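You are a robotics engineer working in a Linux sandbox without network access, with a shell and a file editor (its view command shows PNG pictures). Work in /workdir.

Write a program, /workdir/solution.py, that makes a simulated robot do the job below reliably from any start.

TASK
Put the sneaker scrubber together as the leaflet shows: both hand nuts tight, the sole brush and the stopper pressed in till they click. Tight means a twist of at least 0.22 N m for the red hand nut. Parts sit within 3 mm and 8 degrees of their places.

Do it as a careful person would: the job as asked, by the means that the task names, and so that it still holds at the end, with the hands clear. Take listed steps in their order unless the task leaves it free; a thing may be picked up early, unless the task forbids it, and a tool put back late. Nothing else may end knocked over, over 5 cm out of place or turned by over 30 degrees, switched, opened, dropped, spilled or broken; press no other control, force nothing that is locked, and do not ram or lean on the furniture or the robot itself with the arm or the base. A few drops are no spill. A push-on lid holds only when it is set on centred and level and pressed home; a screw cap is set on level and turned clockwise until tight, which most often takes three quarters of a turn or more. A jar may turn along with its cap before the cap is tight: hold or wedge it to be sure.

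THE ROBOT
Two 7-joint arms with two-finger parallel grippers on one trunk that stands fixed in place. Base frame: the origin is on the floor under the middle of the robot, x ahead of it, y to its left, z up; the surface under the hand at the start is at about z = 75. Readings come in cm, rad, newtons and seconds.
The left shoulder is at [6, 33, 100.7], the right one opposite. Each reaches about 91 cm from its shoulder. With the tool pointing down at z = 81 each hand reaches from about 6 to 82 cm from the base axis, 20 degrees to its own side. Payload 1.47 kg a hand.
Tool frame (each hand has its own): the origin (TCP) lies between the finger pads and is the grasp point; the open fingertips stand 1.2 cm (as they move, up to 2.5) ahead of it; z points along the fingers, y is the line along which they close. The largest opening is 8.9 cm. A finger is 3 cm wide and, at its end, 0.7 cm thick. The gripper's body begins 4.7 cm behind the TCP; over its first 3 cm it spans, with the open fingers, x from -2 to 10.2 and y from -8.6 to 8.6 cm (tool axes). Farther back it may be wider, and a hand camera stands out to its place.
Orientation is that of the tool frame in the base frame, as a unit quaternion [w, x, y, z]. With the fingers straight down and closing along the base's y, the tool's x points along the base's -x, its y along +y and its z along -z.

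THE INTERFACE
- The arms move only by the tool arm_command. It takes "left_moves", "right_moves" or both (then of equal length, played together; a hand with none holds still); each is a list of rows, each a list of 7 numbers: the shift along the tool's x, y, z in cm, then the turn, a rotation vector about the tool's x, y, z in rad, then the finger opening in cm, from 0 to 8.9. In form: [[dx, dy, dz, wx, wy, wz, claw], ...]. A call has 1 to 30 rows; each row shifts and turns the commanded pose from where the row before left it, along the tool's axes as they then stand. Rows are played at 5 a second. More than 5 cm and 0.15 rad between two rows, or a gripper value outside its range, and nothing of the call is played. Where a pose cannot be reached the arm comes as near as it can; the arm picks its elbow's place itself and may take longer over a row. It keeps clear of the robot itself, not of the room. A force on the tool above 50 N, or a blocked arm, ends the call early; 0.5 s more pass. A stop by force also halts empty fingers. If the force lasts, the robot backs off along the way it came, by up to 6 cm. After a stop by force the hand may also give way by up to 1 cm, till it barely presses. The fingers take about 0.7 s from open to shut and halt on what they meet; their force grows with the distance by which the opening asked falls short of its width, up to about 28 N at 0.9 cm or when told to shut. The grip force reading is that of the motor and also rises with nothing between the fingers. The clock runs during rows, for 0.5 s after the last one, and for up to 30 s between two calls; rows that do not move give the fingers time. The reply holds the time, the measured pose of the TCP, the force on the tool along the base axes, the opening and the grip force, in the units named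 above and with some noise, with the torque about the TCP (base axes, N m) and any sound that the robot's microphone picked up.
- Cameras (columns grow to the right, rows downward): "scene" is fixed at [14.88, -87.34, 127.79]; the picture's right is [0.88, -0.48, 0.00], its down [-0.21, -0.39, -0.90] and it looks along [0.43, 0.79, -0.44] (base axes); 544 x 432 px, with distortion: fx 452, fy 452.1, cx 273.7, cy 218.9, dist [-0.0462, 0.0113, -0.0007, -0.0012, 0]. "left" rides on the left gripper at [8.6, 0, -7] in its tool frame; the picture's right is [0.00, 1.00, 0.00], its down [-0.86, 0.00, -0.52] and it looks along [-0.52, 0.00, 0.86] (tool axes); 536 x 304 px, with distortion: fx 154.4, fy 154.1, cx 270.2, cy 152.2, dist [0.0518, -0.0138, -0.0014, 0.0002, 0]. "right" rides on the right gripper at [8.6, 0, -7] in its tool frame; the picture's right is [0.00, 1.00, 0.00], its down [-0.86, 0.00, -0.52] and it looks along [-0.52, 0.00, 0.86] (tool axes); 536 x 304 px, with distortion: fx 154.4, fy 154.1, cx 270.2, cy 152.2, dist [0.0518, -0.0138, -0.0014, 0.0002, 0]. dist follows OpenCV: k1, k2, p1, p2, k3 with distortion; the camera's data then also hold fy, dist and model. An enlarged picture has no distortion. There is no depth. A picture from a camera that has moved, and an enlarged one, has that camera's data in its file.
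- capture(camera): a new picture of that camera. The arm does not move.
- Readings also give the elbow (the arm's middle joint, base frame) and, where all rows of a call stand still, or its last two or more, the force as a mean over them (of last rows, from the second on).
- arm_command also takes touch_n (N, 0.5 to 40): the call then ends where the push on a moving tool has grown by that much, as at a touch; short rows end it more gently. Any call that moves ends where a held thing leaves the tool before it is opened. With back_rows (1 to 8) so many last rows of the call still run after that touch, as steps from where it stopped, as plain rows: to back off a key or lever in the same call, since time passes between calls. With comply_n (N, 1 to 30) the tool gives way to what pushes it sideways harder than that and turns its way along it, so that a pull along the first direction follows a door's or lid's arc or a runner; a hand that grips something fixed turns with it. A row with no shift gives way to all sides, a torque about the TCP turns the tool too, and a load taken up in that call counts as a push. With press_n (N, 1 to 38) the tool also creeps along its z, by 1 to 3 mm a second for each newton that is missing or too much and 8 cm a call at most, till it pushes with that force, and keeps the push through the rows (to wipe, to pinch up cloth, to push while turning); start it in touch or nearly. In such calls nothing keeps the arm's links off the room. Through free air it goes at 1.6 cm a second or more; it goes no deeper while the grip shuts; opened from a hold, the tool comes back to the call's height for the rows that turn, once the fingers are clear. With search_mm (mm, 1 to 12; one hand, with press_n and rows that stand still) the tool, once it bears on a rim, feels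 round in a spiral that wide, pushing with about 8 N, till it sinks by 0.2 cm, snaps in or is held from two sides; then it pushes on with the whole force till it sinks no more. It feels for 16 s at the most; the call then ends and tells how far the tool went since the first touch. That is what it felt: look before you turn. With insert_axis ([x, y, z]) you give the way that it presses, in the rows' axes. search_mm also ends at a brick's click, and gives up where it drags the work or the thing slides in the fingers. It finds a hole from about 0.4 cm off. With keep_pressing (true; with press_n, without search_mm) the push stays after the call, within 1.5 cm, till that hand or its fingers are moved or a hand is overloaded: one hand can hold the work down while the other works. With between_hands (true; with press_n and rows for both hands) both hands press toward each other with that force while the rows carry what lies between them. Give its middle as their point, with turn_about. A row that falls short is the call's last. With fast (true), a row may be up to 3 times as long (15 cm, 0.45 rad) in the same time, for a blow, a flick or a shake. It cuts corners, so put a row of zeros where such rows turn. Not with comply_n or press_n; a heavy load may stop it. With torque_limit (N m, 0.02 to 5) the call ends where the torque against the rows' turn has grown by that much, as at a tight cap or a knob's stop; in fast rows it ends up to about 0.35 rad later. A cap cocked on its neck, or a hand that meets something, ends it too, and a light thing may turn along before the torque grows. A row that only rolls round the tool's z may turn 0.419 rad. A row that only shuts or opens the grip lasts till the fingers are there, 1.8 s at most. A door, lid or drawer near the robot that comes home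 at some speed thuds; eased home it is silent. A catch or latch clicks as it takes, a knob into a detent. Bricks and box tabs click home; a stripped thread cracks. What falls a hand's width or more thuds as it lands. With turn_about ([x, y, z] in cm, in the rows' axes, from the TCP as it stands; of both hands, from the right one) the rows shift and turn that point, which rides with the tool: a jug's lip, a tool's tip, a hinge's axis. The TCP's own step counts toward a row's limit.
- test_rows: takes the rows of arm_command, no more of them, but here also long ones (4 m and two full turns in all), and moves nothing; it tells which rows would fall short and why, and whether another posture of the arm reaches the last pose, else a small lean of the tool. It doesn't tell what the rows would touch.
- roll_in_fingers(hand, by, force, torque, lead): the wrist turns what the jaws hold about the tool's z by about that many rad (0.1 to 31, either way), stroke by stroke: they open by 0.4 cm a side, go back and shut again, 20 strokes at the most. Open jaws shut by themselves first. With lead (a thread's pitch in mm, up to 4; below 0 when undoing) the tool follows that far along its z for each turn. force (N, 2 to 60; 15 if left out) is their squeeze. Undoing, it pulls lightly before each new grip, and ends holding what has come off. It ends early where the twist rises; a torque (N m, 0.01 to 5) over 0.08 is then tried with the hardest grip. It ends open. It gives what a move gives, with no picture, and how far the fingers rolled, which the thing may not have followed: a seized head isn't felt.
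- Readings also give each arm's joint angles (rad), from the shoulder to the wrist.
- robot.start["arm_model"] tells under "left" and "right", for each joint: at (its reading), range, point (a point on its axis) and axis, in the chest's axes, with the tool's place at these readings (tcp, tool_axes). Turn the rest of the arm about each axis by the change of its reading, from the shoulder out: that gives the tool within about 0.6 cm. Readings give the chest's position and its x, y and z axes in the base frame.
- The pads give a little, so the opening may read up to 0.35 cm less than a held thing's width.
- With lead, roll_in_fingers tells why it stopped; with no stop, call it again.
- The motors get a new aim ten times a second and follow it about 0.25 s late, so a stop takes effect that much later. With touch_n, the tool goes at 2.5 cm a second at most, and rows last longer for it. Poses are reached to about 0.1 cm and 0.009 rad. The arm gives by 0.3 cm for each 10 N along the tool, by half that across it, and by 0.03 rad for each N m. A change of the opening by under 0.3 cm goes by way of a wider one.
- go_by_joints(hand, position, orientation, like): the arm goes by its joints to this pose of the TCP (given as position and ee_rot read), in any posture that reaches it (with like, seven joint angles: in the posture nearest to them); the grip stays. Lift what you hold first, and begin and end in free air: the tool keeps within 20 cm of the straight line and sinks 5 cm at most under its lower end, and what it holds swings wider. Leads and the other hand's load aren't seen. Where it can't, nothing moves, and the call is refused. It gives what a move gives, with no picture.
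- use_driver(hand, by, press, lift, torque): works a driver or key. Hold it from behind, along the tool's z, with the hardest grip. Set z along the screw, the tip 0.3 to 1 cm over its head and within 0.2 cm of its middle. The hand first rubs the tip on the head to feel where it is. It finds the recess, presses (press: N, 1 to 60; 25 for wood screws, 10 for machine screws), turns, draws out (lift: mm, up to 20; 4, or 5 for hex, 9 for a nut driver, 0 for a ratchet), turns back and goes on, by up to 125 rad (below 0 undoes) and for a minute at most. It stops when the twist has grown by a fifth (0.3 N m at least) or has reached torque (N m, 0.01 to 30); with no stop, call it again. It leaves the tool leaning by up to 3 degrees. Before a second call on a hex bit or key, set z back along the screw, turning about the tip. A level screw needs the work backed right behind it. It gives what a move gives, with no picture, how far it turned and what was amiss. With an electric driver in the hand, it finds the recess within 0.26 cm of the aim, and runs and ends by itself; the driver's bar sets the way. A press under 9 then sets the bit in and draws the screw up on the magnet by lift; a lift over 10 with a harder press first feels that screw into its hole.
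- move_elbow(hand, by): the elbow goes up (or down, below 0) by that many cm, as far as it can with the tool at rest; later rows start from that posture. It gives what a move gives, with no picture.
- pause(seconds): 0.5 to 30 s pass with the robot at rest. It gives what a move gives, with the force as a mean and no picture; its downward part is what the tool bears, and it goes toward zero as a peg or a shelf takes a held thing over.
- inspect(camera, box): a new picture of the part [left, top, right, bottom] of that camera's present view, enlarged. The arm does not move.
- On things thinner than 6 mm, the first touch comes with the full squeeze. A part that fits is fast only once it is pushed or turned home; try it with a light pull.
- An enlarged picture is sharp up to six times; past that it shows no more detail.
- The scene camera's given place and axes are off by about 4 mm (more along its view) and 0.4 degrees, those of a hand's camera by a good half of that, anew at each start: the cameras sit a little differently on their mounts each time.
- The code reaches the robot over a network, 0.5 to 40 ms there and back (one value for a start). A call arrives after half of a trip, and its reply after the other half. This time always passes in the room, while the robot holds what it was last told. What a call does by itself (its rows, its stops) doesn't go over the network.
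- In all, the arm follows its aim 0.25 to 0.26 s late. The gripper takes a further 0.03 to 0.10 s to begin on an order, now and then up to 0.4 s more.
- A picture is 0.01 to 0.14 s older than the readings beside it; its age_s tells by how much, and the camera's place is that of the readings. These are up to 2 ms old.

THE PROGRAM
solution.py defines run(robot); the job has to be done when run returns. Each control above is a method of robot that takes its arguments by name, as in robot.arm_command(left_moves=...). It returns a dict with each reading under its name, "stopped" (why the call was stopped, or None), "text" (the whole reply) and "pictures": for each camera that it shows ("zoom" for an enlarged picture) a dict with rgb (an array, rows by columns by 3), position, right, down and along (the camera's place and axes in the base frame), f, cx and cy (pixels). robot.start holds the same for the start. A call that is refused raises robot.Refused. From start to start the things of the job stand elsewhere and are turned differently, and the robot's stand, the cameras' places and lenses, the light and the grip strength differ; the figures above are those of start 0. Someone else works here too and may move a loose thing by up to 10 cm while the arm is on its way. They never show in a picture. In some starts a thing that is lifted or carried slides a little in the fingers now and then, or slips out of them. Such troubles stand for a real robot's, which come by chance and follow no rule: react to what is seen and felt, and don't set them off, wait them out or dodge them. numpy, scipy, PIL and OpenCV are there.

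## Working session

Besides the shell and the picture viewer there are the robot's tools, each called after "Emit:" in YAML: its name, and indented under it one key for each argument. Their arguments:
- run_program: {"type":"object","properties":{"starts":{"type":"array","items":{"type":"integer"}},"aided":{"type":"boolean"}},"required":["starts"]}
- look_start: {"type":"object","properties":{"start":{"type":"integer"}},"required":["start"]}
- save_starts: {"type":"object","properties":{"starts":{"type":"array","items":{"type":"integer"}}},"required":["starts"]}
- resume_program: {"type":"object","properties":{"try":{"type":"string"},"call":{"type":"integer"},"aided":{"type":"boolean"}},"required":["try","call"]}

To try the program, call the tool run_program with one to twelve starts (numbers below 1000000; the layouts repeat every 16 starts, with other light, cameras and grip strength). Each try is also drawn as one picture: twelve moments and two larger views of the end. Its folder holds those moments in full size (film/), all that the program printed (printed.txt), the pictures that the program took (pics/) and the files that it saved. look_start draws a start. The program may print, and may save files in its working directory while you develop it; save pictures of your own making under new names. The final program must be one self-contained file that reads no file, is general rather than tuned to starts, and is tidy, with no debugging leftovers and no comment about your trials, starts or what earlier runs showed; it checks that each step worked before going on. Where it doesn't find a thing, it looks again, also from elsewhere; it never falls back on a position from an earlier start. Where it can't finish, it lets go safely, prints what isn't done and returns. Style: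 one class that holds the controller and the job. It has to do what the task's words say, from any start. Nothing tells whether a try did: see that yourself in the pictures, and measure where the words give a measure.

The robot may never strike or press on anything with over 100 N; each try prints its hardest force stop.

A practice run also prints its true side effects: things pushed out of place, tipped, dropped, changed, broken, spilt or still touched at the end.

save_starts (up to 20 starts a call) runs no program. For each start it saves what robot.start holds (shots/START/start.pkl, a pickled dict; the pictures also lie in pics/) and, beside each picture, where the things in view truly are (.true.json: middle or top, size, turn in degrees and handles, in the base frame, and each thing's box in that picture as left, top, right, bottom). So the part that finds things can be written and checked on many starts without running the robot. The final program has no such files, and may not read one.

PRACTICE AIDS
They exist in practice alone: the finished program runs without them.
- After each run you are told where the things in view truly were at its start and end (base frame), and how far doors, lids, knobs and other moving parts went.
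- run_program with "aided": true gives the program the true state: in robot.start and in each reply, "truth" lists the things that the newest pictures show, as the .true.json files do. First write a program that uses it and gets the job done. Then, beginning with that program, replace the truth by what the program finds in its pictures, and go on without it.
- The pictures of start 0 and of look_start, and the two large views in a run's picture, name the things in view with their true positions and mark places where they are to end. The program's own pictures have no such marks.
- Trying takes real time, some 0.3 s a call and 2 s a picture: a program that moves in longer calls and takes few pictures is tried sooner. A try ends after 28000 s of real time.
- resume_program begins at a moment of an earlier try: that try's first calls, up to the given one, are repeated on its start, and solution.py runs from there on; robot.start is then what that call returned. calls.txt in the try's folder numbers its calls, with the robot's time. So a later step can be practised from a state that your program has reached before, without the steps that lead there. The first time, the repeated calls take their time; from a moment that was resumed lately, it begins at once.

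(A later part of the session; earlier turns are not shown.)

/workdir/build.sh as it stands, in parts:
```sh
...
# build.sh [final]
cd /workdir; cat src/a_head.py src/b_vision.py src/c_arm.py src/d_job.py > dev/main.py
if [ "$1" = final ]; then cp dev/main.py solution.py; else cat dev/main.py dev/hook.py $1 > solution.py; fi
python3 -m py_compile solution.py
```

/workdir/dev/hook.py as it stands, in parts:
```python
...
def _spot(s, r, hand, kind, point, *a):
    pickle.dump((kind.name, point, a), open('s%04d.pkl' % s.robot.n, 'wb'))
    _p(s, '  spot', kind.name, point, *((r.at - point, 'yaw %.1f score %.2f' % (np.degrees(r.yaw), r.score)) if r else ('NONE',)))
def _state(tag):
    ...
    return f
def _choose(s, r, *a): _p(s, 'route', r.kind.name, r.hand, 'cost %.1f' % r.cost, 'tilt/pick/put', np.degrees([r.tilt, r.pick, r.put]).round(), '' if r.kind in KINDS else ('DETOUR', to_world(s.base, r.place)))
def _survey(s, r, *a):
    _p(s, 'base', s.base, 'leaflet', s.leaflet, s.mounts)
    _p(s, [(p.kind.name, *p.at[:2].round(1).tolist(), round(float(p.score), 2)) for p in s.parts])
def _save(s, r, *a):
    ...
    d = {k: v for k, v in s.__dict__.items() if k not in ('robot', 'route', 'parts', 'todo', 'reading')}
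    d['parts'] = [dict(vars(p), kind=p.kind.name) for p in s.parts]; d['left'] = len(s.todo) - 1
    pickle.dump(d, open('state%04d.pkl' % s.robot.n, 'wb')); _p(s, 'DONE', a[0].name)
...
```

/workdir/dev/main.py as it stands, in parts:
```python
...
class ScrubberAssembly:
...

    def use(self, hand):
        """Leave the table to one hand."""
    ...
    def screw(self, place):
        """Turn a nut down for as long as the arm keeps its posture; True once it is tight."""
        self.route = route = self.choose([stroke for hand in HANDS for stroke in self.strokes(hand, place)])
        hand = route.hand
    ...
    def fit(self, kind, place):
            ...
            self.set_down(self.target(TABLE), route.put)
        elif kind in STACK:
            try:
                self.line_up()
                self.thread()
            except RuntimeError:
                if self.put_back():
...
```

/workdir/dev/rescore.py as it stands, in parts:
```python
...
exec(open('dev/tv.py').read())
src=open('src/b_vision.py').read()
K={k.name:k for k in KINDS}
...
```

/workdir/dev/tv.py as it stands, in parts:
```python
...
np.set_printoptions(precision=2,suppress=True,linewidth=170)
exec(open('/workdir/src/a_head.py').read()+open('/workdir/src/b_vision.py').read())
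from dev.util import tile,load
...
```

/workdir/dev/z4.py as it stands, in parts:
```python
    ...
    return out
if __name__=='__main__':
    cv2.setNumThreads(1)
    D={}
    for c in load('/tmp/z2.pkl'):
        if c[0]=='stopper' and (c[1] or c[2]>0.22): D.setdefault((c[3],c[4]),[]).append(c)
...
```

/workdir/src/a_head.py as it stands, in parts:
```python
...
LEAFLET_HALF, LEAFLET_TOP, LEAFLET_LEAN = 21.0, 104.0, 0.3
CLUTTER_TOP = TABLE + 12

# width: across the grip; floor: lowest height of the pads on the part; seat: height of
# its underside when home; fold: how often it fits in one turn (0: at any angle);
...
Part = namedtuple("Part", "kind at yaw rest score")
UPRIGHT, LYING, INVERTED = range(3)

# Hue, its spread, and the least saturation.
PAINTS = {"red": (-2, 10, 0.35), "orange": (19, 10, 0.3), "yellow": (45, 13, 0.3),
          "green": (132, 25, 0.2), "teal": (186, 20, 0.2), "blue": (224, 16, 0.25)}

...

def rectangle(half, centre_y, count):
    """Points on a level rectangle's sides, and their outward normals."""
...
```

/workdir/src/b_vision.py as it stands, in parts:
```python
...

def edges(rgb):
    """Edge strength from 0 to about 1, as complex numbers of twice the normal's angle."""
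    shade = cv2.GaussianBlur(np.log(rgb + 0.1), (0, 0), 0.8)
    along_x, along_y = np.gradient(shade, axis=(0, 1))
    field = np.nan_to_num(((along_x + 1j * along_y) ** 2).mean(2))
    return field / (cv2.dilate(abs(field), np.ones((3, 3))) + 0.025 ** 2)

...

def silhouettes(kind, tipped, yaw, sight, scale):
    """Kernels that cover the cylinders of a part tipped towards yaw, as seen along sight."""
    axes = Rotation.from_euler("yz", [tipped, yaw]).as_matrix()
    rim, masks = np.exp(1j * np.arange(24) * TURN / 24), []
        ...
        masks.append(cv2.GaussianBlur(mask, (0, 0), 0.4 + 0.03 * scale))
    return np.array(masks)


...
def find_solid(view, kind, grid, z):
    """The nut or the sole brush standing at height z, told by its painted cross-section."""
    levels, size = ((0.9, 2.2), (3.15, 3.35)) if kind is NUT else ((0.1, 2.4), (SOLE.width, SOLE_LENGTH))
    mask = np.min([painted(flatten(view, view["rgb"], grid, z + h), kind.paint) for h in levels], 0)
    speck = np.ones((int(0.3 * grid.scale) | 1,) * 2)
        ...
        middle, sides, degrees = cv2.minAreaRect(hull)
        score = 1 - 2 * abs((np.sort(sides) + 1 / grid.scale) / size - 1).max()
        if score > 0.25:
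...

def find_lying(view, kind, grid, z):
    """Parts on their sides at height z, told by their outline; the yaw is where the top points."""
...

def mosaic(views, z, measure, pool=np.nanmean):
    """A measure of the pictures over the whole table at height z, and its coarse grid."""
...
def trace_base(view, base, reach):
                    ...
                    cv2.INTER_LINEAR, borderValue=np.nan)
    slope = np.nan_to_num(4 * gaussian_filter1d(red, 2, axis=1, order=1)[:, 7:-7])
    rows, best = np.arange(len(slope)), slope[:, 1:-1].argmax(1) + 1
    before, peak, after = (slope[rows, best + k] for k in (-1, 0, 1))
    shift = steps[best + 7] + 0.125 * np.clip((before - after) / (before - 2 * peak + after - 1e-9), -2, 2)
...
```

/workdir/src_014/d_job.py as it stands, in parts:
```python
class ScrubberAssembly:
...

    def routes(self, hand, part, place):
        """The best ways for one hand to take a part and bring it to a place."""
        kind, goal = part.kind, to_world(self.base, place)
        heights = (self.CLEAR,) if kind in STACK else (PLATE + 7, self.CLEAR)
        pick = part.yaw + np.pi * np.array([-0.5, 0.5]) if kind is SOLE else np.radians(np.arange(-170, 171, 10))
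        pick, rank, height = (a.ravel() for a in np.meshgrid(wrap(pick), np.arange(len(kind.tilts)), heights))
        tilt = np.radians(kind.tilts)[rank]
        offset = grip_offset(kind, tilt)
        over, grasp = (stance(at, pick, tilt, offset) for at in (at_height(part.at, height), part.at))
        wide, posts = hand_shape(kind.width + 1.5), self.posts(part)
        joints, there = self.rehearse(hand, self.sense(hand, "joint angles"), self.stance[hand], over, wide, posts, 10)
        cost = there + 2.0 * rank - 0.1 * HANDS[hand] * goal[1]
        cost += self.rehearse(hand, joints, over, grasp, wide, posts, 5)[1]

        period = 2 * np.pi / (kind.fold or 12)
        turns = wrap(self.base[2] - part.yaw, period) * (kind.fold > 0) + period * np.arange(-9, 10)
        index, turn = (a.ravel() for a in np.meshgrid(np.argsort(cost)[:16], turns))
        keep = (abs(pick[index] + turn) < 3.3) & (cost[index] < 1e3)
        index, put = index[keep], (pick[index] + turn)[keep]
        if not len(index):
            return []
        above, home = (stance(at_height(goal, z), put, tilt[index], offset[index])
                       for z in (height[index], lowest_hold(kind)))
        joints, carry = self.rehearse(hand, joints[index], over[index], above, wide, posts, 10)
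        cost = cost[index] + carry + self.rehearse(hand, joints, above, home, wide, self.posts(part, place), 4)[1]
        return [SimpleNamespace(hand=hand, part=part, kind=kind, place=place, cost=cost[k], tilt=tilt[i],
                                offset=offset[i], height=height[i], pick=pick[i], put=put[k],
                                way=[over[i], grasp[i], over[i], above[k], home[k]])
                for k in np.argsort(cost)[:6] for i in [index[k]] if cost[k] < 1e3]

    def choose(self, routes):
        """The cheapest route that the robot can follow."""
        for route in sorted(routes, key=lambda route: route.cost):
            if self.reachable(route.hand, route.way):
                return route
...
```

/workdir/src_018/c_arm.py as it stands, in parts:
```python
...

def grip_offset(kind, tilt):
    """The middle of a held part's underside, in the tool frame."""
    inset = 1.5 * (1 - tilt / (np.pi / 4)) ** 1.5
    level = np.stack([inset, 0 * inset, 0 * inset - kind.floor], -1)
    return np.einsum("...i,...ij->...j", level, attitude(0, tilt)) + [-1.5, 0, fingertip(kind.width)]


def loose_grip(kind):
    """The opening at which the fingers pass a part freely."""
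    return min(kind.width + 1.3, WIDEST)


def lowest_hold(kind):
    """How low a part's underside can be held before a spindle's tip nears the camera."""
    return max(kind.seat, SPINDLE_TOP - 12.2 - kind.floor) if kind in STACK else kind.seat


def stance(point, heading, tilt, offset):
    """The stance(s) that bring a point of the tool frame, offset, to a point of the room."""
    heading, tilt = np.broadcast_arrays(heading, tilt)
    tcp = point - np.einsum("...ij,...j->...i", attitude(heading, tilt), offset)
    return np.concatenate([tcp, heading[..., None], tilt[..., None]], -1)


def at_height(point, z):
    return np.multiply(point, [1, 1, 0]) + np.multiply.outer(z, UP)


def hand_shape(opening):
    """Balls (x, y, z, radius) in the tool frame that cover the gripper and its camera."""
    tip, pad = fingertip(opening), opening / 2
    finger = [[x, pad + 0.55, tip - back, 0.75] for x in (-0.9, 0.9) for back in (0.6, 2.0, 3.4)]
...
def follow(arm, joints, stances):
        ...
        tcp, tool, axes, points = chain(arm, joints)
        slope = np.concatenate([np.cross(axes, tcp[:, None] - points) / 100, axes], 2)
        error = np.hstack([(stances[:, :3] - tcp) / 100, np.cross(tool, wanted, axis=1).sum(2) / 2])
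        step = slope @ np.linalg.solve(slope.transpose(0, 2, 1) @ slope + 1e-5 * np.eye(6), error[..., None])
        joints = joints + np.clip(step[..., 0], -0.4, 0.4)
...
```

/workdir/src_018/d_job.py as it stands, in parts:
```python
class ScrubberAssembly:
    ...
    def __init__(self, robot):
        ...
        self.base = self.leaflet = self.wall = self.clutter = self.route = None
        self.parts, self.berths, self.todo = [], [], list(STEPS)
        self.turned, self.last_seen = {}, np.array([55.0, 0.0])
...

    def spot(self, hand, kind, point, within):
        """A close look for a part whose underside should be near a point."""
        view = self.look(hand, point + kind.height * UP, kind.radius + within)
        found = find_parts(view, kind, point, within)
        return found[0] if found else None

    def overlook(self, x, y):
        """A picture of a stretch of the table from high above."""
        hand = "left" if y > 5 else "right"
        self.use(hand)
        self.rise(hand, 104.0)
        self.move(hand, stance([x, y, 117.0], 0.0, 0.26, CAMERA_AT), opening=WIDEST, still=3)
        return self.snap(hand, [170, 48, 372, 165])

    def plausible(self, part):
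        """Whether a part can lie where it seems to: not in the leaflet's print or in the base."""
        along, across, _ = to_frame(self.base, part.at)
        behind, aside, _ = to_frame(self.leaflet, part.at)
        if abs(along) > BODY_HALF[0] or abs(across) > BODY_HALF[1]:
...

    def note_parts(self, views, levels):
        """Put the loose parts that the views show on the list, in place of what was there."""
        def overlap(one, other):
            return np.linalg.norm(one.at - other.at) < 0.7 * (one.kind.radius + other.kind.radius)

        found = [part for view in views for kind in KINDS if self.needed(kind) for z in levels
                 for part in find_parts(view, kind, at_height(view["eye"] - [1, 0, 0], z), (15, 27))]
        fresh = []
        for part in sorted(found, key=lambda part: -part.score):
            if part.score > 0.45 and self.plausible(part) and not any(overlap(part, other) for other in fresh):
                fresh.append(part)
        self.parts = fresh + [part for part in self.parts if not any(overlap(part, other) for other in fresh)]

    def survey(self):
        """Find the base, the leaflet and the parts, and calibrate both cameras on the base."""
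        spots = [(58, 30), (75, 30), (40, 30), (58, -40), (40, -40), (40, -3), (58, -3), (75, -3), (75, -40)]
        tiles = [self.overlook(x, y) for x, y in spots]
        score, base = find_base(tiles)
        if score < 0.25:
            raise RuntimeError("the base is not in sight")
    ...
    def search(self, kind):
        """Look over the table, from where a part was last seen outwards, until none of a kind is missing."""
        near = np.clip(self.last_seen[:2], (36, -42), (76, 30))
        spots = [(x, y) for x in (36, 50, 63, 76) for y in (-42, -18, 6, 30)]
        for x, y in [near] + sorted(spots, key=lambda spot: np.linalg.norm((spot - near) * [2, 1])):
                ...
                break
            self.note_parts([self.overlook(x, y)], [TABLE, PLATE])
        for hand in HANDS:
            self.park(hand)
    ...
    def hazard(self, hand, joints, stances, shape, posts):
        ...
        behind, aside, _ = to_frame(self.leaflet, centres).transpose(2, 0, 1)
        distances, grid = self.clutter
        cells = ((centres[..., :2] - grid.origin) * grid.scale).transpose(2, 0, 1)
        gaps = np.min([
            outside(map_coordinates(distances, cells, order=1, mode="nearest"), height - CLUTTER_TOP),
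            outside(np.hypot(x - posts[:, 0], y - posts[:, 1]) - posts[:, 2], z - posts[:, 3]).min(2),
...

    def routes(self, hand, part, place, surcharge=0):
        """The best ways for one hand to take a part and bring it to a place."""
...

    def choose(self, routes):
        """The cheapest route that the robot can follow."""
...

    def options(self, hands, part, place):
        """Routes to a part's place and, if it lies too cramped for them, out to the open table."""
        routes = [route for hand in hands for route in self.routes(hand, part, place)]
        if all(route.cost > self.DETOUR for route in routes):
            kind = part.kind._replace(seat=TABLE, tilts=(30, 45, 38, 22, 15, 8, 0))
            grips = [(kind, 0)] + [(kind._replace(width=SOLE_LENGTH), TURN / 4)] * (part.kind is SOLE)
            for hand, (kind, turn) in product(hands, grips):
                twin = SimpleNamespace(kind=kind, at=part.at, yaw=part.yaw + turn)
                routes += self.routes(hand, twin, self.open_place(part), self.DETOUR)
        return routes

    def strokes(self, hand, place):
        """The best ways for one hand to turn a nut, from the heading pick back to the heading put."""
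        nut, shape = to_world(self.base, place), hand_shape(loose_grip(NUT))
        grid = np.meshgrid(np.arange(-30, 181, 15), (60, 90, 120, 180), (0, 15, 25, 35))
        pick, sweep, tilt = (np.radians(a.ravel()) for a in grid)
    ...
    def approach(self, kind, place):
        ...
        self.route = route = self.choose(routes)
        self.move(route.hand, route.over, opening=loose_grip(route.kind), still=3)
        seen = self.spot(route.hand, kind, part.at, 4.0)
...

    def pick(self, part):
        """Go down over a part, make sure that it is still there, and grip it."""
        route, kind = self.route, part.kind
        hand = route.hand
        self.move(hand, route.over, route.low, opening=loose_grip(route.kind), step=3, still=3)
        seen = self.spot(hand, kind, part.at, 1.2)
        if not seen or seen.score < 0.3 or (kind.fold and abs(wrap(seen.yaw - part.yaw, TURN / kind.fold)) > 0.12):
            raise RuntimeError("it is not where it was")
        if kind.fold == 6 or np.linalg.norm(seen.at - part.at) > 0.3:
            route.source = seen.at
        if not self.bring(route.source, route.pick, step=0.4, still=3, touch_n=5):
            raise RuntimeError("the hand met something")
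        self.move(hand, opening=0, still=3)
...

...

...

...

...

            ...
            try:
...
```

```bash
cd /workdir; cat > dev/z5.py <<'E'
from dev.z2 import *
YAW={'0':220,'1':330,'2':5,'4':70,'7':300,'10':37}
def job(a):
    (r,n),cands=a; v=view(r,n); out=[]
    for c in cands:
        kind=[k for k in M.KINDS if k.name==c[0]][0]; mid=np.array([*c[5],75+kind.radius]); scale=min(20,v['f']/np.linalg.norm(v['eye']-mid))
        g=M.make_grid(mid,1.5*kind.radius+1.4,scale); rgb=M.flatten(v,v['rgb'],g,mid[2])
        if np.isnan(rgb).mean()>0.15: continue
        paint=M.painted(rgb,kind.paint); field=M.edges(rgb)
        tone=np.float32(-np.log(rgb[...,1]+.1)) if kind is M.STOPPER else paint
        gx,gy=np.gradient(cv2.GaussianBlur(tone,(0,0),0.08*scale)); fall=np.nan_to_num(gx+1j*gy)*scale; fall/=abs(fall)+(0.1 if kind is M.STOPPER else 1)
        def rate(tip,yaw):
            sh=M.silhouettes(kind,tip,yaw,mid-v['eye'],scale); h=sh.shape[1]//2
            gx,gy=np.gradient(sh.max(0)); a=M.correlate(fall,gx+1j*gy)[h:-h,h:-h]
            gx,gy=np.gradient(sh,axis=(1,2)); e=M.correlate(field,((gx+1j*gy)**2).sum(0))[h:-h,h:-h]
            s=np.sqrt(np.clip(a,0,1)*np.clip(e,0,1))*M.correlate(paint,sh.max(0))[h:-h,h:-h]
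            i=np.unravel_index(s.argmax(),e.shape); return (s[i],a[i],e[i],np.degrees(yaw))
        best=[rate(M.lean(kind),yaw) for yaw in np.radians(np.arange(0,360,10))]
        b=max(best); o=max(x for x in best if abs(M.wrap(x[3]-b[3],360))>60); u=rate(0,0)
        out.append((c[0],c[1],*np.round([b[0],b[1],b[2],b[0]-o[0],b[0]-u[0],M.wrap(b[3]-YAW[r[9:]]*(kind is M.STOPPER),360)],2).tolist(),r[9:],n,c[5],c[7]))
    return out
if __name__=='__main__':
    cv2.setNumThreads(1)
    D={}
    for c in load('/tmp/z2.pkl'):
        if c[0]!='collar' and (c[1] or c[2]>0.24): D.setdefault((c[3],c[4]),[]).append(c)
    with Pool() as P: R=sum(P.map(job,D.items(),1),[])
    for k in sorted({r[0] for r in R}):
        T=sorted(r for r in R if r[0]==k and r[1]);F=sorted(r for r in R if r[0]==k and not r[1] and r[6]>-0.01)
        print(k,len(T),len(F),np.percentile([r[2] for r in T],[0,10,25,50,90]), np.percentile([r[6] for r in T],[0,10,25,50,90]))
        for r in (T[:24:2]+[t for t in T if t[-1]>12] if k=='stopper' else T[:4])+F[-7:]: print('  ',*r[1:])
E
time OMP_NUM_THREADS=1 timeout 560 python3 -m dev.z5
```

```text
blue spacer 18 3 [0.46  0.48  0.5   0.52  0.586] [0.15  0.18  0.203 0.245 0.34 ]
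   True 0.46 0.63 0.42 0.0 0.18 -110.0 10 287 [70.6, -45.2] 10
   True 0.48 0.61 0.48 0.0 0.29 -180.0 7 278 [60.4, -7.3] 10
   True 0.48 0.63 0.47 0.0 0.21 -90.0 1 210 [54.0, 17.5] 10
   True 0.48 0.64 0.43 0.0 0.19 -180.0 4 292 [71.4, -1.2] 10
   False 0.41 0.58 0.4 0.0 0.1 -70.0 1 102 [55.2, 8.6] 24
   False 0.42 0.5 0.43 0.0 0.09 -180.0 7 293 [47.2, -26.9] 10
   False 0.55 0.6 0.57 0.0 0.04 -90.0 0 56 [44.9, -5.9] 10
hand nut 16 12 [0.27  0.335 0.367 0.395 0.46 ] [0.06  0.1   0.135 0.2   0.245]
   True 0.27 0.47 0.23 0.03 0.06 110.0 0 313 [48.4, 26.6] 10
   True 0.32 0.53 0.25 0.09 0.08 -180.0 1 98 [79.2, -23.6] 10
   True 0.35 0.5 0.34 0.14 0.12 -180.0 1 154 [79.2, -23.4] 10
   True 0.36 0.53 0.31 0.15 0.18 -150.0 4 98 [34.9, 33.3] 10
   False 0.35 0.53 0.28 0.0 0.0 40.0 10 55 [51.1, -28.5] 10
   False 0.36 0.51 0.32 0.02 0.04 110.0 7 293 [62.9, -13.7] 10
   False 0.37 0.52 0.31 0.02 0.01 100.0 1 70 [49.4, 11.8] 10
   False 0.39 0.53 0.34 0.0 0.03 -30.0 0 84 [46.7, 7.2] 10
   False 0.39 0.53 0.36 0.01 0.04 100.0 0 70 [46.6, 7.2] 10
   False 0.4 0.51 0.36 0.02 0.0 130.0 4 70 [42.7, 11.9] 10
   False 0.4 0.52 0.4 0.03 0.09 60.0 7 127 [62.9, -13.9] 10
orange ring 6 6 [0.49  0.5   0.522 0.565 0.62 ] [0.41  0.45  0.49  0.49  0.575]
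   True 0.49 0.61 0.48 0.0 0.41 -170.0 7 282 [64.8, 15.3] 10
   True 0.51 0.64 0.51 0.0 0.49 -170.0 7 280 [64.8, 15.4] 10
   True 0.56 0.67 0.53 0.0 0.49 -170.0 7 295 [64.6, 15.4] 10
   True 0.57 0.67 0.56 0.0 0.53 -170.0 7 278 [64.8, 15.4] 10
   False 0.27 0.35 0.32 0.0 0.18 -180.0 0 74 [44.1, -16.2] 17
   False 0.29 0.29 0.3 0.0 0.05 -110.0 10 277 [49.9, -57.1] 10
   False 0.29 0.3 0.29 0.0 0.08 -120.0 2 299 [48.8, -51.1] 10
   False 0.3 0.32 0.29 0.0 0.06 -110.0 10 163 [50.0, -56.8] 10
   False 0.32 0.33 0.33 0.0 0.07 -110.0 0 316 [55.1, -56.8] 10
   False 0.35 0.39 0.34 0.0 0.0 -80.0 0 208 [55.8, -56.8] 10
stopper 60 431 [0.27  0.33  0.388 0.43  0.49 ] [-0.09  -0.06  -0.02   0.02   0.081]
   True 0.27 0.34 0.22 0.04 0.01 10.0 1 224 [56.3, -2.5] 10
   True 0.32 0.41 0.24 0.01 -0.08 150.0 7 85 [38.7, 5.4] 10
   True 0.32 0.53 0.19 0.01 -0.04 120.0 1 140 [56.7, -2.9] 10
   True 0.33 0.48 0.22 0.01 -0.09 -100.0 7 291 [38.7, 5.8] 10
   True 0.34 0.55 0.21 0.04 -0.07 100.0 7 70 [38.7, 5.4] 10
   True 0.36 0.57 0.22 0.01 -0.07 100.0 7 55 [38.8, 5.6] 10
   True 0.38 0.56 0.25 0.07 0.01 -80.0 1 112 [57.2, -2.1] 10
   True 0.38 0.69 0.21 0.04 0.04 0.0 1 74 [56.8, -2.3] 17
   True 0.39 0.69 0.22 0.01 -0.04 0.0 4 207 [44.1, -10.1] 10
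   True 0.4 0.62 0.26 0.07 0.07 0.0 1 56 [57.3, -2.2] 10
   True 0.41 0.54 0.31 0.01 -0.06 -5.0 2 126 [56.3, -8.1] 10
   True 0.41 0.74 0.22 0.08 0.05 -10.0 1 84 [57.0, -2.3] 10
   True 0.33 0.41 0.27 0.03 -0.02 0.0 1 242 [56.9, -2.2] 24
   True 0.38 0.69 0.21 0.04 0.04 0.0 1 74 [56.8, -2.3] 17
   True 0.42 0.66 0.26 0.09 0.03 0.0 7 212 [38.6, 5.6] 18
   False 0.39 0.59 0.25 0.03 0.01 20.0 4 288 [45.8, -10.0] 10
   False 0.39 0.64 0.23 0.09 0.08 10.0 4 261 [45.7, -10.3] 10
   False 0.39 0.66 0.23 0.03 0.06 145.0 2 292 [50.9, 16.0] 10
   False 0.4 0.6 0.27 0.03 0.01 5.0 2 309 [62.4, -64.7] 10
   False 0.41 0.67 0.25 0.04 0.03 -110.0 1 310 [68.3, -49.9] 10
   False 0.42 0.69 0.25 0.02 0.01 153.0 10 135 [63.6, -55.1] 10
   False 0.45 0.65 0.3 0.03 0.0 -180.0 4 84 [58.6, -50.3] 10
real	0m51.422s
user	1m41.111s
sys	0m0.156s
```

```bash
cd /workdir; python3 - <<'E'
from dev.ed import *
V='src/b_vision.py'; A='src/c_arm.py'
sub(V,('''def edges(rgb):
    """Edge strength from 0 to about 1, as complex numbers of twice the normal's angle."""
    shade = cv2.GaussianBlur(np.log(rgb + 0.1), (0, 0), 0.8)
    along_x, along_y = np.gradient(shade, axis=(0, 1))
    field = np.nan_to_num(((along_x + 1j * along_y) ** 2).mean(2))
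''','''def slope(image):
    """The gradient of a flattened image, as complex numbers."""
    along_x, along_y = np.gradient(image, axis=(0, 1))
    return np.nan_to_num(along_x + 1j * along_y)


def edges(rgb):
    """Edge strength from 0 to about 1, as complex numbers of twice the normal's angle."""
    field = (slope(cv2.GaussianBlur(np.log(rgb + 0.1), (0, 0), 0.8)) ** 2).mean(2)
'''),
("    return np.array(masks)\n","    return np.dstack(masks)\n"),
("""    levels, size = ((0.9, 2.2), (3.15, 3.35)) if kind is NUT else ((0.1, 2.4), (SOLE.width, SOLE_LENGTH))
""","""    levels, size, rigour = ((0.9, 2.2), (3.15, 3.35), 3) if kind is NUT else ((0.1, 2.4), (SOLE.width, SOLE_LENGTH), 2)
"""),("score = 1 - 2 * abs((np.sort","score = 1 - rigour * abs((np.sort"),
("slope = np.nan_to_num(4 * gaussian","rise = np.nan_to_num(4 * gaussian"),
("np.arange(len(slope)), slope[:, 1:-1]","np.arange(len(rise)), rise[:, 1:-1]"),("(slope[rows, best + k]","(rise[rows, best + k]"))
between(V,"def find_lying(","def mosaic(",'''def tone(rgb, kind):
    """What sets a part off from the table: its paint or, if it is grey, its darkness."""
    return -10 * np.log(rgb[..., 1] + 0.1) if kind.paint == "grey" else painted(rgb, kind.paint)


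def find_lying(view, kind, grid, z):
    """Parts on their sides at height z, told by their outline; the yaw is where the top points."""
    scale, level = min(grid.scale, 20), z + kind.radius
    blots = np.nan_to_num(tone(flatten(view, view["rgb"], grid, level), kind))
    near, far = (cv2.GaussianBlur(blots, (0, 0), spread * kind.radius * grid.scale) for spread in (0.5, 1.5))
    found = []
    for peak in peaks(near - far, 0.5 if kind.paint == "grey" else 0.1, grid.scale):
        middle = np.append(grid.origin + peak / grid.scale, level)
        patch = make_grid(middle, 1.5 * kind.radius + 1, scale)
        rgb = flatten(view, view["rgb"], patch, level)
        field, paint = edges(rgb), painted(rgb, kind.paint)
        inward = slope(cv2.GaussianBlur(tone(rgb, kind), (0, 0), 0.08 * scale))
        inward /= abs(inward) + 1 / scale

        def rate(yaw):
            shapes = silhouettes(kind, yaw, middle - view["eye"], scale)
            cues = correlate(inward, slope(shapes.max(2))), 1.5 * correlate(field, (slope(shapes) ** 2).sum(2))
            return np.sqrt(np.prod(np.clip(cues, 0, 1), 0)) * correlate(paint, shapes.max(2))

        score, frame = best_frame(patch, np.radians(np.arange(0, 360, 7.5)), rate)
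        found.append(Part(kind, np.append(frame[:2], z), frame[2], LYING, score))
    return [part for part in found if part.score > 0.35]


def find_parts(view, kind, centre, half, lying=False):
    """Parts of a kind within half of centre, their undersides at its height; best first."""
    scale = min(40.0, view["f"] / np.linalg.norm(view["eye"] - centre))
    grid = make_grid(centre, np.add(half, kind.radius + 1), scale)
    find = find_lying if lying else find_solid if kind in (NUT, SOLE) else find_round
    found = [part for part in find(view, kind, grid, centre[2]) if np.all(abs(part.at - centre)[:2] <= half)]
    return sorted(found, key=lambda part: -part.score)


''')
sub(V,("def silhouettes(kind, tipped, yaw, sight, scale):","def silhouettes(kind, yaw, sight, scale):"),("of a part tipped towards yaw","of a part fallen towards yaw"),("[tipped, yaw]","[lean(kind), yaw]"))
between(A,"def grip_offset(","def loose_grip(",'''def grip_offset(kind, tilt):
    """The middle of a held part's underside, in the tool frame."""
    inset = 1.5 * (1 - tilt / (np.pi / 4)) ** 1.5
    level = np.stack([inset, 0 * inset, 0 * inset - kind.floor], -1)
    return np.einsum("...i,...ij->...j", level, attitude(0, tilt)) + [-1.5, 0, fingertip(kind.width)]


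def rolling_offsets(part, tilts):
    """The same before and after a quarter roll, with the pads just clear of the table both times."""
    kind, downs = part.kind, -attitude(0, tilts)[:, 2]
    middles = np.roll([kind.radius, kind.height / 2], part.rest == INVERTED)
    depths = abs(downs) @ [1.5, 0, fingertip(kind.width)] + 0.15 - middles
    return np.linalg.pinv(downs) @ depths + middles[:, None] * downs


def grips(part):
    """The ways to hold a part: its heading, and tilts and offsets for picking up and putting down."""
    kind, headings = part.kind, np.radians(np.arange(-170, 171, 5))
    if part.rest == LYING or kind.fold == 2:
        headings = wrap(part.yaw + (kind.fold == 2) * TURN / 4 + np.array([0, TURN / 2]))
    if part.rest == UPRIGHT:
        holds = [([tilt] * 2, [grip_offset(kind, tilt)] * 2) for tilt in np.radians(kind.tilts)]
    else:
        tilts = np.radians(-35) + np.array([0, lean(kind)])
        holds = [(pair, rolling_offsets(part, pair)) for pair in (tilts, tilts[::-1])]
    # From each side, only one of the two rolls brings a lying part's top up.
    match = zip if part.rest == LYING and kind in (STOPPER, NUT) else product
    return map(np.array, zip(*[(heading, *hold) for heading, hold in match(headings, holds)]))


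''')
sub(A,("slope = np.concatenate([np.cross","effect = np.concatenate([np.cross"),("step = slope @ np.linalg.solve(slope.transpose(0, 2, 1) @ slope + 1e-5","step = effect @ np.linalg.solve(effect.transpose(0, 2, 1) @ effect + 1e-5"))

between(J,"    def spot(self","    def plausible(",'''    def spot(self, hand, kind, point, within):
        """A close look for a part whose underside should be near a point."""
        view = self.look(hand, point + kind.height * UP, kind.radius + within)
        found = find_parts(view, kind, point, within)
        if kind in PROFILES and point[2] <= PLATE and not (found and found[0].score > 0.4):
            found = find_parts(view, kind, point, within, lying=True) or found
        return found[0] if found else None

    def overlook(self, x, y):
        """A picture of a stretch of the table from high above."""
        hand, ahead = "left" if y > 5 else "right", max(x - 76, 0)
        self.use(hand)
        self.rise(hand, 104.0)
        self.move(hand, stance([x - ahead, y, 117 + ahead / 7], 0.0, 0.26 + ahead / 42, CAMERA_AT),
                  opening=WIDEST, still=3)
        return dict(self.snap(hand, [170, 48, 372, 165]), middle=np.array([x - 1, y, 0]))

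''')
between(J,"    def note_parts(self","    def survey(",'''    def note_parts(self, views, levels):
        """Put the loose parts that the views show on the list, in place of what was there."""
        found = [part for view in views for kind in KINDS if self.needed(kind) for z in levels
                 for part in find_parts(view, kind, at_height(view["middle"], z), TILE_HALF)]
        fresh = []
        for part in sorted(found, key=lambda part: -part.score):
            if part.score > 0.45 and self.plausible(part) and not overlaps(part, fresh):
                fresh.append(part)
        self.parts = fresh + [part for part in self.parts if not overlaps(part, fresh)]

    def note_lying(self, view, kind):
        """Add a part that lies on its side to the list, if a close look bears out what the view suggests."""
        hints = [part for z in (TABLE, PLATE)
                 for part in find_parts(view, kind, at_height(view["middle"], z), TILE_HALF, lying=True)
                 if self.plausible(part) and not overlaps(part, self.parts)]
        seen = [self.spot(view["hand"], kind, hint.at, 1.0) for hint in sorted(hints, key=lambda part: -part.score)[:4]]
        self.parts += sorted((part for part in seen if part and part.score > 0.45), key=lambda part: -part.score)[:1]

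''')
sub('src/a_head.py',("def rectangle(half",'''def overlaps(part, others):
    return any(np.linalg.norm(part.at - other.at) < 0.7 * (part.kind.radius + other.kind.radius) for other in others)


def rectangle(half'''),("CLUTTER_TOP = TABLE + 12\n","CLUTTER_TOP = TABLE + 12\nTILE_HALF = (15, 27)  # what a picture from high above shows of the table\n"))
sub(J,('''        """Whether a part can lie where it seems to: not in the leaflet's print or in the base."""
''','''        """Whether a part can lie where it seems to: not in the leaflet's print, the base or other things."""
        if self.clutter and self.room(part.at[None]) < 0.3:
            return False
'''),
("    def plausible(self",'''    def room(self, points):
        """Level distance from whatever does not belong to the kit."""
        distances, grid = self.clutter
        cells = np.moveaxis((points[..., :2] - grid.origin) * grid.scale, -1, 0)
        return map_coordinates(distances, cells, order=1, mode="nearest")

    def plausible(self'''),
("""        distances, grid = self.clutter
        cells = ((centres[..., :2] - grid.origin) * grid.scale).transpose(2, 0, 1)
""",""),
('outside(map_coordinates(distances, cells, order=1, mode="nearest"), height - CLUTTER_TOP)','outside(self.room(centres), height - CLUTTER_TOP)'),
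("(36, -42), (76, 30))","(36, -52), (88, 30))"),("for x in (36, 50, 63, 76) for","for x in (36, 50, 63, 76, 88) for"),
("""            self.note_parts([self.overlook(x, y)], [TABLE, PLATE])
""","""            view = self.overlook(x, y)
            self.note_parts([view], [TABLE, PLATE])
            if kind in PROFILES and len(self.loose(kind)) < self.needed(kind):
                self.note_lying(view, kind)
"""),
("self.parts, self.berths, self.todo = [], [], list(STEPS)","self.parts, self.berths, self.snags, self.todo = [], [], [], list(STEPS)"))
between(J,"    def routes(self","    def choose(",'''    def routes(self, hand, part, place):
        """The best ways for one hand to take a part and bring it to its place or to one on the table."""
        kind, goal, final = part.kind, to_world(self.base, place), (part.kind, place) in STEPS
        heights = (PLATE + 7, self.CLEAR) if final and kind not in STACK else (self.CLEAR,)
        pick, tilts, offsets = (np.repeat(column, len(heights), 0) for column in grips(part))
        tilt, offset, height = tilts[:, 0], offsets[:, 0], np.resize(heights, len(pick))
        compromise = (np.radians(kind.tilts[0]) - tilt) * (part.rest == UPRIGHT)
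        over = stance(at_height(part.at, height), pick, np.maximum(tilt + np.clip(compromise, 0, 0.25), 0.25), offset)
        low, grasp = (stance(part.at + z * UP, pick, tilt, offset) for z in (4, 0))
        wide, posts = hand_shape(loose_grip(kind)), self.posts(part)
        joints, cost = self.rehearse(hand, self.sense(hand, "joint angles"), self.stance[hand], over, wide, posts, 10)
        lowered, descent = self.rehearse(hand, joints, over, low, wide, posts, 5)
        cost += descent + self.rehearse(hand, lowered, low, grasp, wide, posts, 2)[1]
        cost += 8 * abs(compromise) - 0.1 * HANDS[hand] * goal[1] + (0 if final else self.DETOUR)
        for snag in self.snags:
            cost += 40 * np.exp(-(((grasp - snag) * [0.2, 0.2, 0.2, 2, 2]) ** 2).sum(1))

        period = TURN / (kind.fold or 12)
        turns = wrap(self.base[2] - part.yaw, period) * (kind.fold > 0) + period * np.arange(-9, 10)
        index, turn = (a.ravel() for a in np.meshgrid(np.argsort(cost)[:32], turns))
        keep = (abs(pick[index] + turn) < 3.3) & (cost[index] < BARRED)
        index, put = index[keep], (pick[index] + turn)[keep]
        if not len(index):
            return []
        above, home = (stance(at_height(goal, z), put, tilts[index, 1], offsets[index, 1])
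                       for z in (height[index], lowest_hold(kind) if final else TABLE))
        joints, carry = self.rehearse(hand, joints[index], over[index], above, wide, posts, 10)
        cost = cost[index] + carry + self.rehearse(hand, joints, above, home, wide, self.posts(part, place), 4)[1]
        return [SimpleNamespace(hand=hand, source=part.at, kind=kind, place=place, final=final, cost=cost[k],
                                tilt=tilt[i], offset=offset[i], pick=pick[i], put=put[k],
                                way=Way(over[i], low[i], grasp[i], over[i], above[k], home[k]))
                for k in np.argsort(cost)[:12] for i in [index[k]] if cost[k] < BARRED]

''')
sub('src/a_head.py',("UPRIGHT, LYING, INVERTED = range(3)\n",'''UPRIGHT, LYING, INVERTED = range(3)

# The stances that a hand goes through with one part.
Way = namedtuple("Way", "over low grasp lifted above home")
'''))
between(J,"    def options(self","    def strokes(",'''    def options(self, hands, part, place):
        """Routes to a part's place or, if it lies awkwardly for that, out to the open table."""
        snagged = any(np.linalg.norm(snag[:3] - part.at) < 6 for snag in self.snags)
        direct = hands if part.rest == UPRIGHT and not snagged else []
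        routes = [route for hand in direct for route in self.routes(hand, part, place)]
        if all(route.cost > self.DETOUR for route in routes):
            kind = part.kind._replace(tilts=(30, 45, 38, 22, 15, 8, 0))
            twins = [part._replace(kind=kind) if part.rest == UPRIGHT else part]
            if part.kind is SOLE:
                twins.append(part._replace(kind=kind._replace(width=SOLE_LENGTH), yaw=part.yaw + TURN / 4))
            for hand, twin in product(hands, twins):
                routes += self.routes(hand, twin, self.open_place(part))
        return routes

''')
sub(J,("self.move(route.hand, route.over, opening=loose_grip(route.kind), still=3)","self.move(route.hand, route.way.over, opening=loose_grip(route.kind), still=3)"))
between(J,"    def pick(self","    def line_up(",'''    def pick(self, part):
        """Go down over a part, make sure that it is still there, and grip it."""
        route, kind = self.route, part.kind
        hand = route.hand
        strayed = all(np.linalg.norm(berth - part.at) > 1.5 for berth in self.berths)
        self.move(hand, route.way.over, opening=loose_grip(route.kind), step=3)
        free = self.move(hand, route.way.low, step=3, still=3, **({"touch_n": 6} if strayed else {}))
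        if free and part.rest == UPRIGHT:
            seen = self.spot(hand, kind, part.at, 1.2)
            if not seen or seen.rest != UPRIGHT or (kind.fold and abs(wrap(seen.yaw - part.yaw, TURN / kind.fold)) > 0.12):
                raise RuntimeError("it is not where it was")
            if kind.fold == 6 or np.linalg.norm(seen.at - part.at) > 0.3:
                route.source = seen.at
        if not (free and self.bring(route.source, route.pick, step=0.4, still=3, touch_n=5)):
            self.snags.append(route.way.grasp)
            # A part that leans on another is met early; it can still be taken to the open table.
            if route.final or self.held_at()[2] > route.source[2] + 1.5:
                raise RuntimeError("the hand met something")
            self.rise(hand, self.stance[hand][2] + 0.2)
        self.move(hand, opening=0, still=3)
        if not self.holding():
            raise RuntimeError("the grip missed")
        tcp, tool = self.pose(hand)
        route.offset = (route.source - tcp) @ tool * [1, 0, 1]

''')
between(J,"    def set_down(self","    def release(",'''    def set_down(self, goal):
        """Lower the hand towards a stance until its part rests, and let go."""
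        self.move(self.route.hand, goal + [0, 0, 3, 0, 0], step=3)
        self.move(self.route.hand, goal - [0, 0, 0.1, 0, 0], step=0.3, still=1, touch_n=4)
        self.last_seen = self.held_at()
        self.release()

''')
sub(J,("route.above[2], step=0.5","route.way.above[2], step=0.5"),
("""        self.move(route.hand, route.over, route.low, step=3)
        self.set_down(route.source, route.pick)
        self.release()
""","""        self.move(route.hand, route.way.over, route.way.low, step=3)
        self.set_down(stance(route.source, route.pick, route.tilt, route.offset))
"""))
between(J,"    def fit(self","\n\ndef run(",'''    def fit(self, kind, place):
        """Fetch a part and put it in its place; False if it was only righted or moved into the open."""
        self.search(kind)
        self.pick(self.approach(kind, place))
        route = self.route
        self.move(route.hand, route.way.lifted, route.way.above, step=3)
        if not route.final:
            self.set_down(route.way.home)
            self.snags = []
            return False
        try:
            self.line_up()
            self.thread() if kind in STACK else self.press()
        except RuntimeError:
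            # A part that got away over its spindle may well have slid down it.
            if kind not in STACK or self.put_back():
                raise
        self.release()
        if kind in STACK and not self.seated():
            raise RuntimeError("it is not seen on its spindle")
        return True

    def install(self, kind, place):
        """One go at having a part in its place; True once it is."""
        self.park(*HANDS)
        if self.base is None or not self.base_in_place():
            self.survey()
        if place not in self.turned and not self.fit(kind, place):
            return False
        if kind is NUT:
            self.turned.setdefault(place, 0.0)
            while not self.screw(place):
                pass
        return True

    def attempt(self, kind, place):
        self.route = None
        try:
            return self.install(kind, place)
        except (RuntimeError, self.robot.Refused) as setback:
            print(f"{kind.name}: {setback}")
            self.clear_hands()
            return False

    def work(self):
        for hand in HANDS:
            self.rise(hand, 111.0)
        while self.todo and any(self.attempt(*self.todo[0]) for _ in range(10)):
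            self.todo.pop(0)
        self.route = None
        self.clear_hands()
''')
E
grep -n "park(" src/d_job.py; cat dev/tp.py dev/moved.py
```

```text
73:    def park(self, hand):
95:        self.park("right" if hand == "left" else "left")
194:        self.park("left")
220:            self.park(hand)
574:        for step in steps + [lambda hand=hand: self.park(hand) for hand in HANDS]:
606:        self.park(*HANDS)
import pickle,time,sys
from dev.main import *
from lay import truth
np.set_printoptions(precision=2,suppress=True,linewidth=170)
def mk(s):
    st=pickle.load(open(f'shots/{s}/start.pkl','rb'))
    j=ScrubberAssembly(SimpleNamespace(start=st)); j.reading=dict(st)
    for h in HANDS:
        home=np.array([46.0, 31.0 * HANDS[h], 110.0, 0.0, 0.5]);q=np.array([j.PARK_JOINTS])
        for _ in range(4): q=follow(j.arms[h],q,home[None])
        j.reading[h+'_joint angles']=q[0]; j.stance[h]=home
    return j
def fill(j,s):
    for t in truth(s):
        if t['name']=='scrubber base': j.base=np.array([*t['centre'][:2],np.radians(t['yaw'])]);continue
        k=[k for k in KINDS if t['name'].split()[0]==k.name.split()[0] or t['name'].endswith(k.name)][0]
        j.parts.append(SimpleNamespace(kind=k,at=np.array([*t['centre'][:2],75]),yaw=np.radians(t['yaw']),score=.8))
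    j.leaflet=np.array([min(j.base[0]+18,83),j.base[1],0])
def sim(j,verbose=True):
    o=[]
    while j.todo:
        k,pl=j.todo[0];side=to_world(j.base,pl)[1]-j.base[1]
        for part in sorted(j.loose(k),key=lambda p:-side*p.at[1])[:1]:
            R=sorted([r for h in HANDS for r in j.routes(h,part,pl)],key=lambda r:r.cost)
            j.parts=[p for p in j.parts if p is not part]
            if not R: o.append(f'{k.name[:4]} NONE {part.at[:2]}')
            elif R[0].cost>12 or round(np.degrees(R[0].tilt))!=k.tilts[0]: r=R[0];o.append(f'{k.name[:4]} {r.hand[0]} {r.cost:.0f} {np.degrees([r.tilt,r.pick,r.put]).round().astype(int)}')
        if k is NUT:
            R=sorted([r for h in HANDS for r in j.strokes(h,pl)],key=lambda r:r.cost)
            o.append('scr NONE' if not R else f'scr {R[0].hand[0]} {np.degrees([R[0].tilt,R[0].pick,R[0].put]).round().astype(int)}')
        j.todo.pop(0)
    return o

import glob,os
def fromrun(d):
    s=int(d.split('start')[1]);j=mk(s%16)
    st=pickle.load(open(sorted(glob.glob(d+'/state*.pkl'))[0],'rb'));j.base=st['base'];j.mounts=st['mounts']
    V=[]
    for f in sorted(glob.glob(d+'/v*.pkl'))[:9]:
        v=pickle.load(open(f,'rb'));v['rgb']=np.float32(v['rgb']/v['white']);V.append(mounted(v,j.mounts[v['hand']]))
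    c=d+'/cache.pkl'
    if not os.path.exists(c):
        j.leaflet=find_leaflet(V,j.base);j.note_parts(V,[TABLE])
        pickle.dump((j.leaflet,[dict(vars(p),kind=KINDS.index(p.kind)) for p in j.parts],find_wall(V,[p.at for p in j.parts]),find_clutter(V,[p.at for p in j.parts],j.parts)),open(c,'wb'))
    j.leaflet,P,j.wall,j.clutter=pickle.load(open(c,'rb'));j.parts=[SimpleNamespace(**dict(p,kind=KINDS[p['kind']])) for p in P];j.berths=[p.at for p in j.parts]
    return j
if __name__=='__main__':
  for d in sys.argv[1:]:
    j=fromrun(d);t=time.time();print(d[-8:],len(j.parts),j.wall,'; '.join(sim(j)),round(time.time()-t))
from dev.tp import *
import copy
rng=np.random.default_rng(0);bad=0;n=0
for d in sys.argv[2:]:
  for it in range(int(sys.argv[1])):
    j=fromrun(d);i=rng.integers(16)
    for _ in range(i):
        k,pl=j.todo[0];side=to_world(j.base,pl)[1]-j.base[1]
        j.forget(sorted(j.loose(k),key=lambda p:-side*p.at[1])[0]);j.todo.pop(0)
    k,pl=j.todo[0];side=to_world(j.base,pl)[1]-j.base[1];p=sorted(j.loose(k),key=lambda p:-side*p.at[1])[0]
    for _ in range(200):
        at=p.at+rng.uniform(4,10)*spin(rng.uniform(0,7))[:,0]
        a,b,_=to_frame(j.base,at);be,asd,_=to_frame(j.leaflet,at);D,g=j.clutter
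        gap=min([outside(abs(a)-14.5,abs(b)-6.5),outside(-be,abs(asd)-21),j.wall-at[1],at[0]-26,90-np.hypot(*at[:2]),map_coordinates(D,((at[:2]-g.origin)*g.scale)[:,None],order=1)[0]]+[np.linalg.norm(o.at-at)-o.kind.radius for o in j.parts if o is not p])-k.radius
        if gap>(0.8 if k is not SOLE else -0.5): break
    p.at=at;n+=1
    R=sorted(j.options(HANDS,p,pl),key=lambda r:r.cost)
    if R and R[0].place!=pl: print('   detour',d[-2:],k.name,at[:2],'->',to_world(j.base,R[0].place)[:2],round(R[0].cost),[round(r.cost) for r in R if r.place==pl][:1],flush=True)
    if not R: bad+=1;print(d[-2:],k.name,at[:2],'base',j.base,'leaf',j.leaflet,'gap %.1f'%gap,flush=True)
print(bad,n)
```

```bash
cd /workdir; python3 - <<'E'
from dev.ed import *
sub(J,("""        for snag in self.snags:
            cost += 40 * np.exp(-(((grasp - snag) * [0.2, 0.2, 0.2, 2, 2]) ** 2).sum(1))
""","""        # Where a grip went wrong, the next one differs from it and leads to the open table first.
        for snag in self.snags:
            likeness = np.exp(-((grasp - snag) * [0.2, 0.2, 0.2, 2, 2]) ** 2)
            cost += 2 * self.DETOUR * (likeness.prod(1) + final * likeness[:, :3].prod(1))
"""),
("""        snagged = any(np.linalg.norm(snag[:3] - part.at) < 6 for snag in self.snags)
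        direct = hands if part.rest == UPRIGHT and not snagged else []
        routes = [route for hand in direct for route in self.routes(hand, part, place)]
""","""        routes = [route for hand in hands if part.rest == UPRIGHT for route in self.routes(hand, part, place)]
"""),
("""    def use(self""","""    def park_hands(self):
        for hand in HANDS:
            self.park(hand)

    def use(self"""),
("""                self.note_lying(view, kind)
        for hand in HANDS:
            self.park(hand)
""","""                self.note_lying(view, kind)
        self.park_hands()
"""),("self.park(*HANDS)","self.park_hands()"),
("""        self.route = route = self.choose([stroke""","""        self.park_hands()
        self.route = route = self.choose([stroke"""),
("""            self.thread() if kind in STACK else self.press()
""","""            if kind in STACK:
                self.thread()
            else:
                self.press()
"""),
("""        self.move(route.hand, route.way.over, route.way.low, step=3)
""","""        self.snags.append(route.way.grasp)
        self.move(route.hand, route.way.over, route.way.low, step=3)
"""),
("""            raise RuntimeError("it is not seen on its spindle")
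        return True
""","""            raise RuntimeError("it is not seen on its spindle")
        self.route = None
        return True
"""))
sub('dev/hook.py',("'' if r.kind in KINDS else ('DETOUR', to_world(s.base, r.place))","'' if getattr(r, 'final', 1) else ('DETOUR', to_world(s.base, r.place))"),
("dict(vars(p), kind=p.kind.name)","dict(p._asdict(), kind=p.kind.name)"),
("'yaw %.1f score %.2f' % (np.degrees(r.yaw), r.score))","'yaw %.1f score %.2f' % (np.degrees(r.yaw), r.score), ['', 'LYING', 'INVERTED'][r.rest])"),
("    _p(s, 'base', s.base, 'leaflet', s.leaflet, s.mounts)\n","    if len(a[0]) > 1: _p(s, 'base', s.base, 'leaflet', s.leaflet, s.mounts)\n"))
E
cat > dev/x_tumble.py <<'E'

def run(robot):
    job = ScrubberAssembly(robot); R = job.robot
    rng = np.random.default_rng(int(1000 * abs(robot.start["left_position"][0])))
    for hand in HANDS: job.rise(hand, 111.0)
    def truth(kind):
        return [(t['centre'], t['tilt']) for t in R.truth if kind.name.split()[0] in t['name'] and kind.name.split()[-1] in t['name']]
    pick = job.pick
    def dropping(part):
        t = _time.process_time()
        pick(part); r = job.route
        print('  picked', part.kind.name, 'rest', part.rest, part.at[:2], 'tilt %.0f' % np.degrees(r.tilt), 'final' if r.final else 'detour')
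        if r.final:
            job.drops += 1
            job.move(r.hand, r.way.grasp + [0, 0, rng.uniform(5, 12), 0, rng.uniform(-0.9, -0.3)], step=3)
            job.move(r.hand, opening=6, still=3)
            raise RuntimeError('DROPPED')
    job.pick = dropping
    for i, count in ((0, 4), (8, 3), (14, 3), (15, 2)):
        job.drops = 0; job.todo = [s for s in STEPS if s == STEPS[i] or s[0] is not STEPS[i][0]]
        job.posts = lambda part=None, place=None: np.array([[*o.at[:2], o.kind.radius, o.at[2] + o.kind.height] for o in job.parts if o.score > 0.55 and not (part and o.at is part.at)] + [[*to_world(job.base, (x, 0, 0))[:2], 0.7, 95] for x in (9.2, -9.2) if (x, 0, 0) != place])
        kind = STEPS[i][0]
        if kind is not STOPPER: job.todo = list(STEPS)
        for _ in range(12):
            if job.drops >= count + 1: break
            job.attempt(*STEPS[i]); _p(job, 'TRUTH', truth(kind))
            if job.route is None and not job.loose(kind): break
E
./build.sh dev/x_tumble.py
```

```text
(no output)
```

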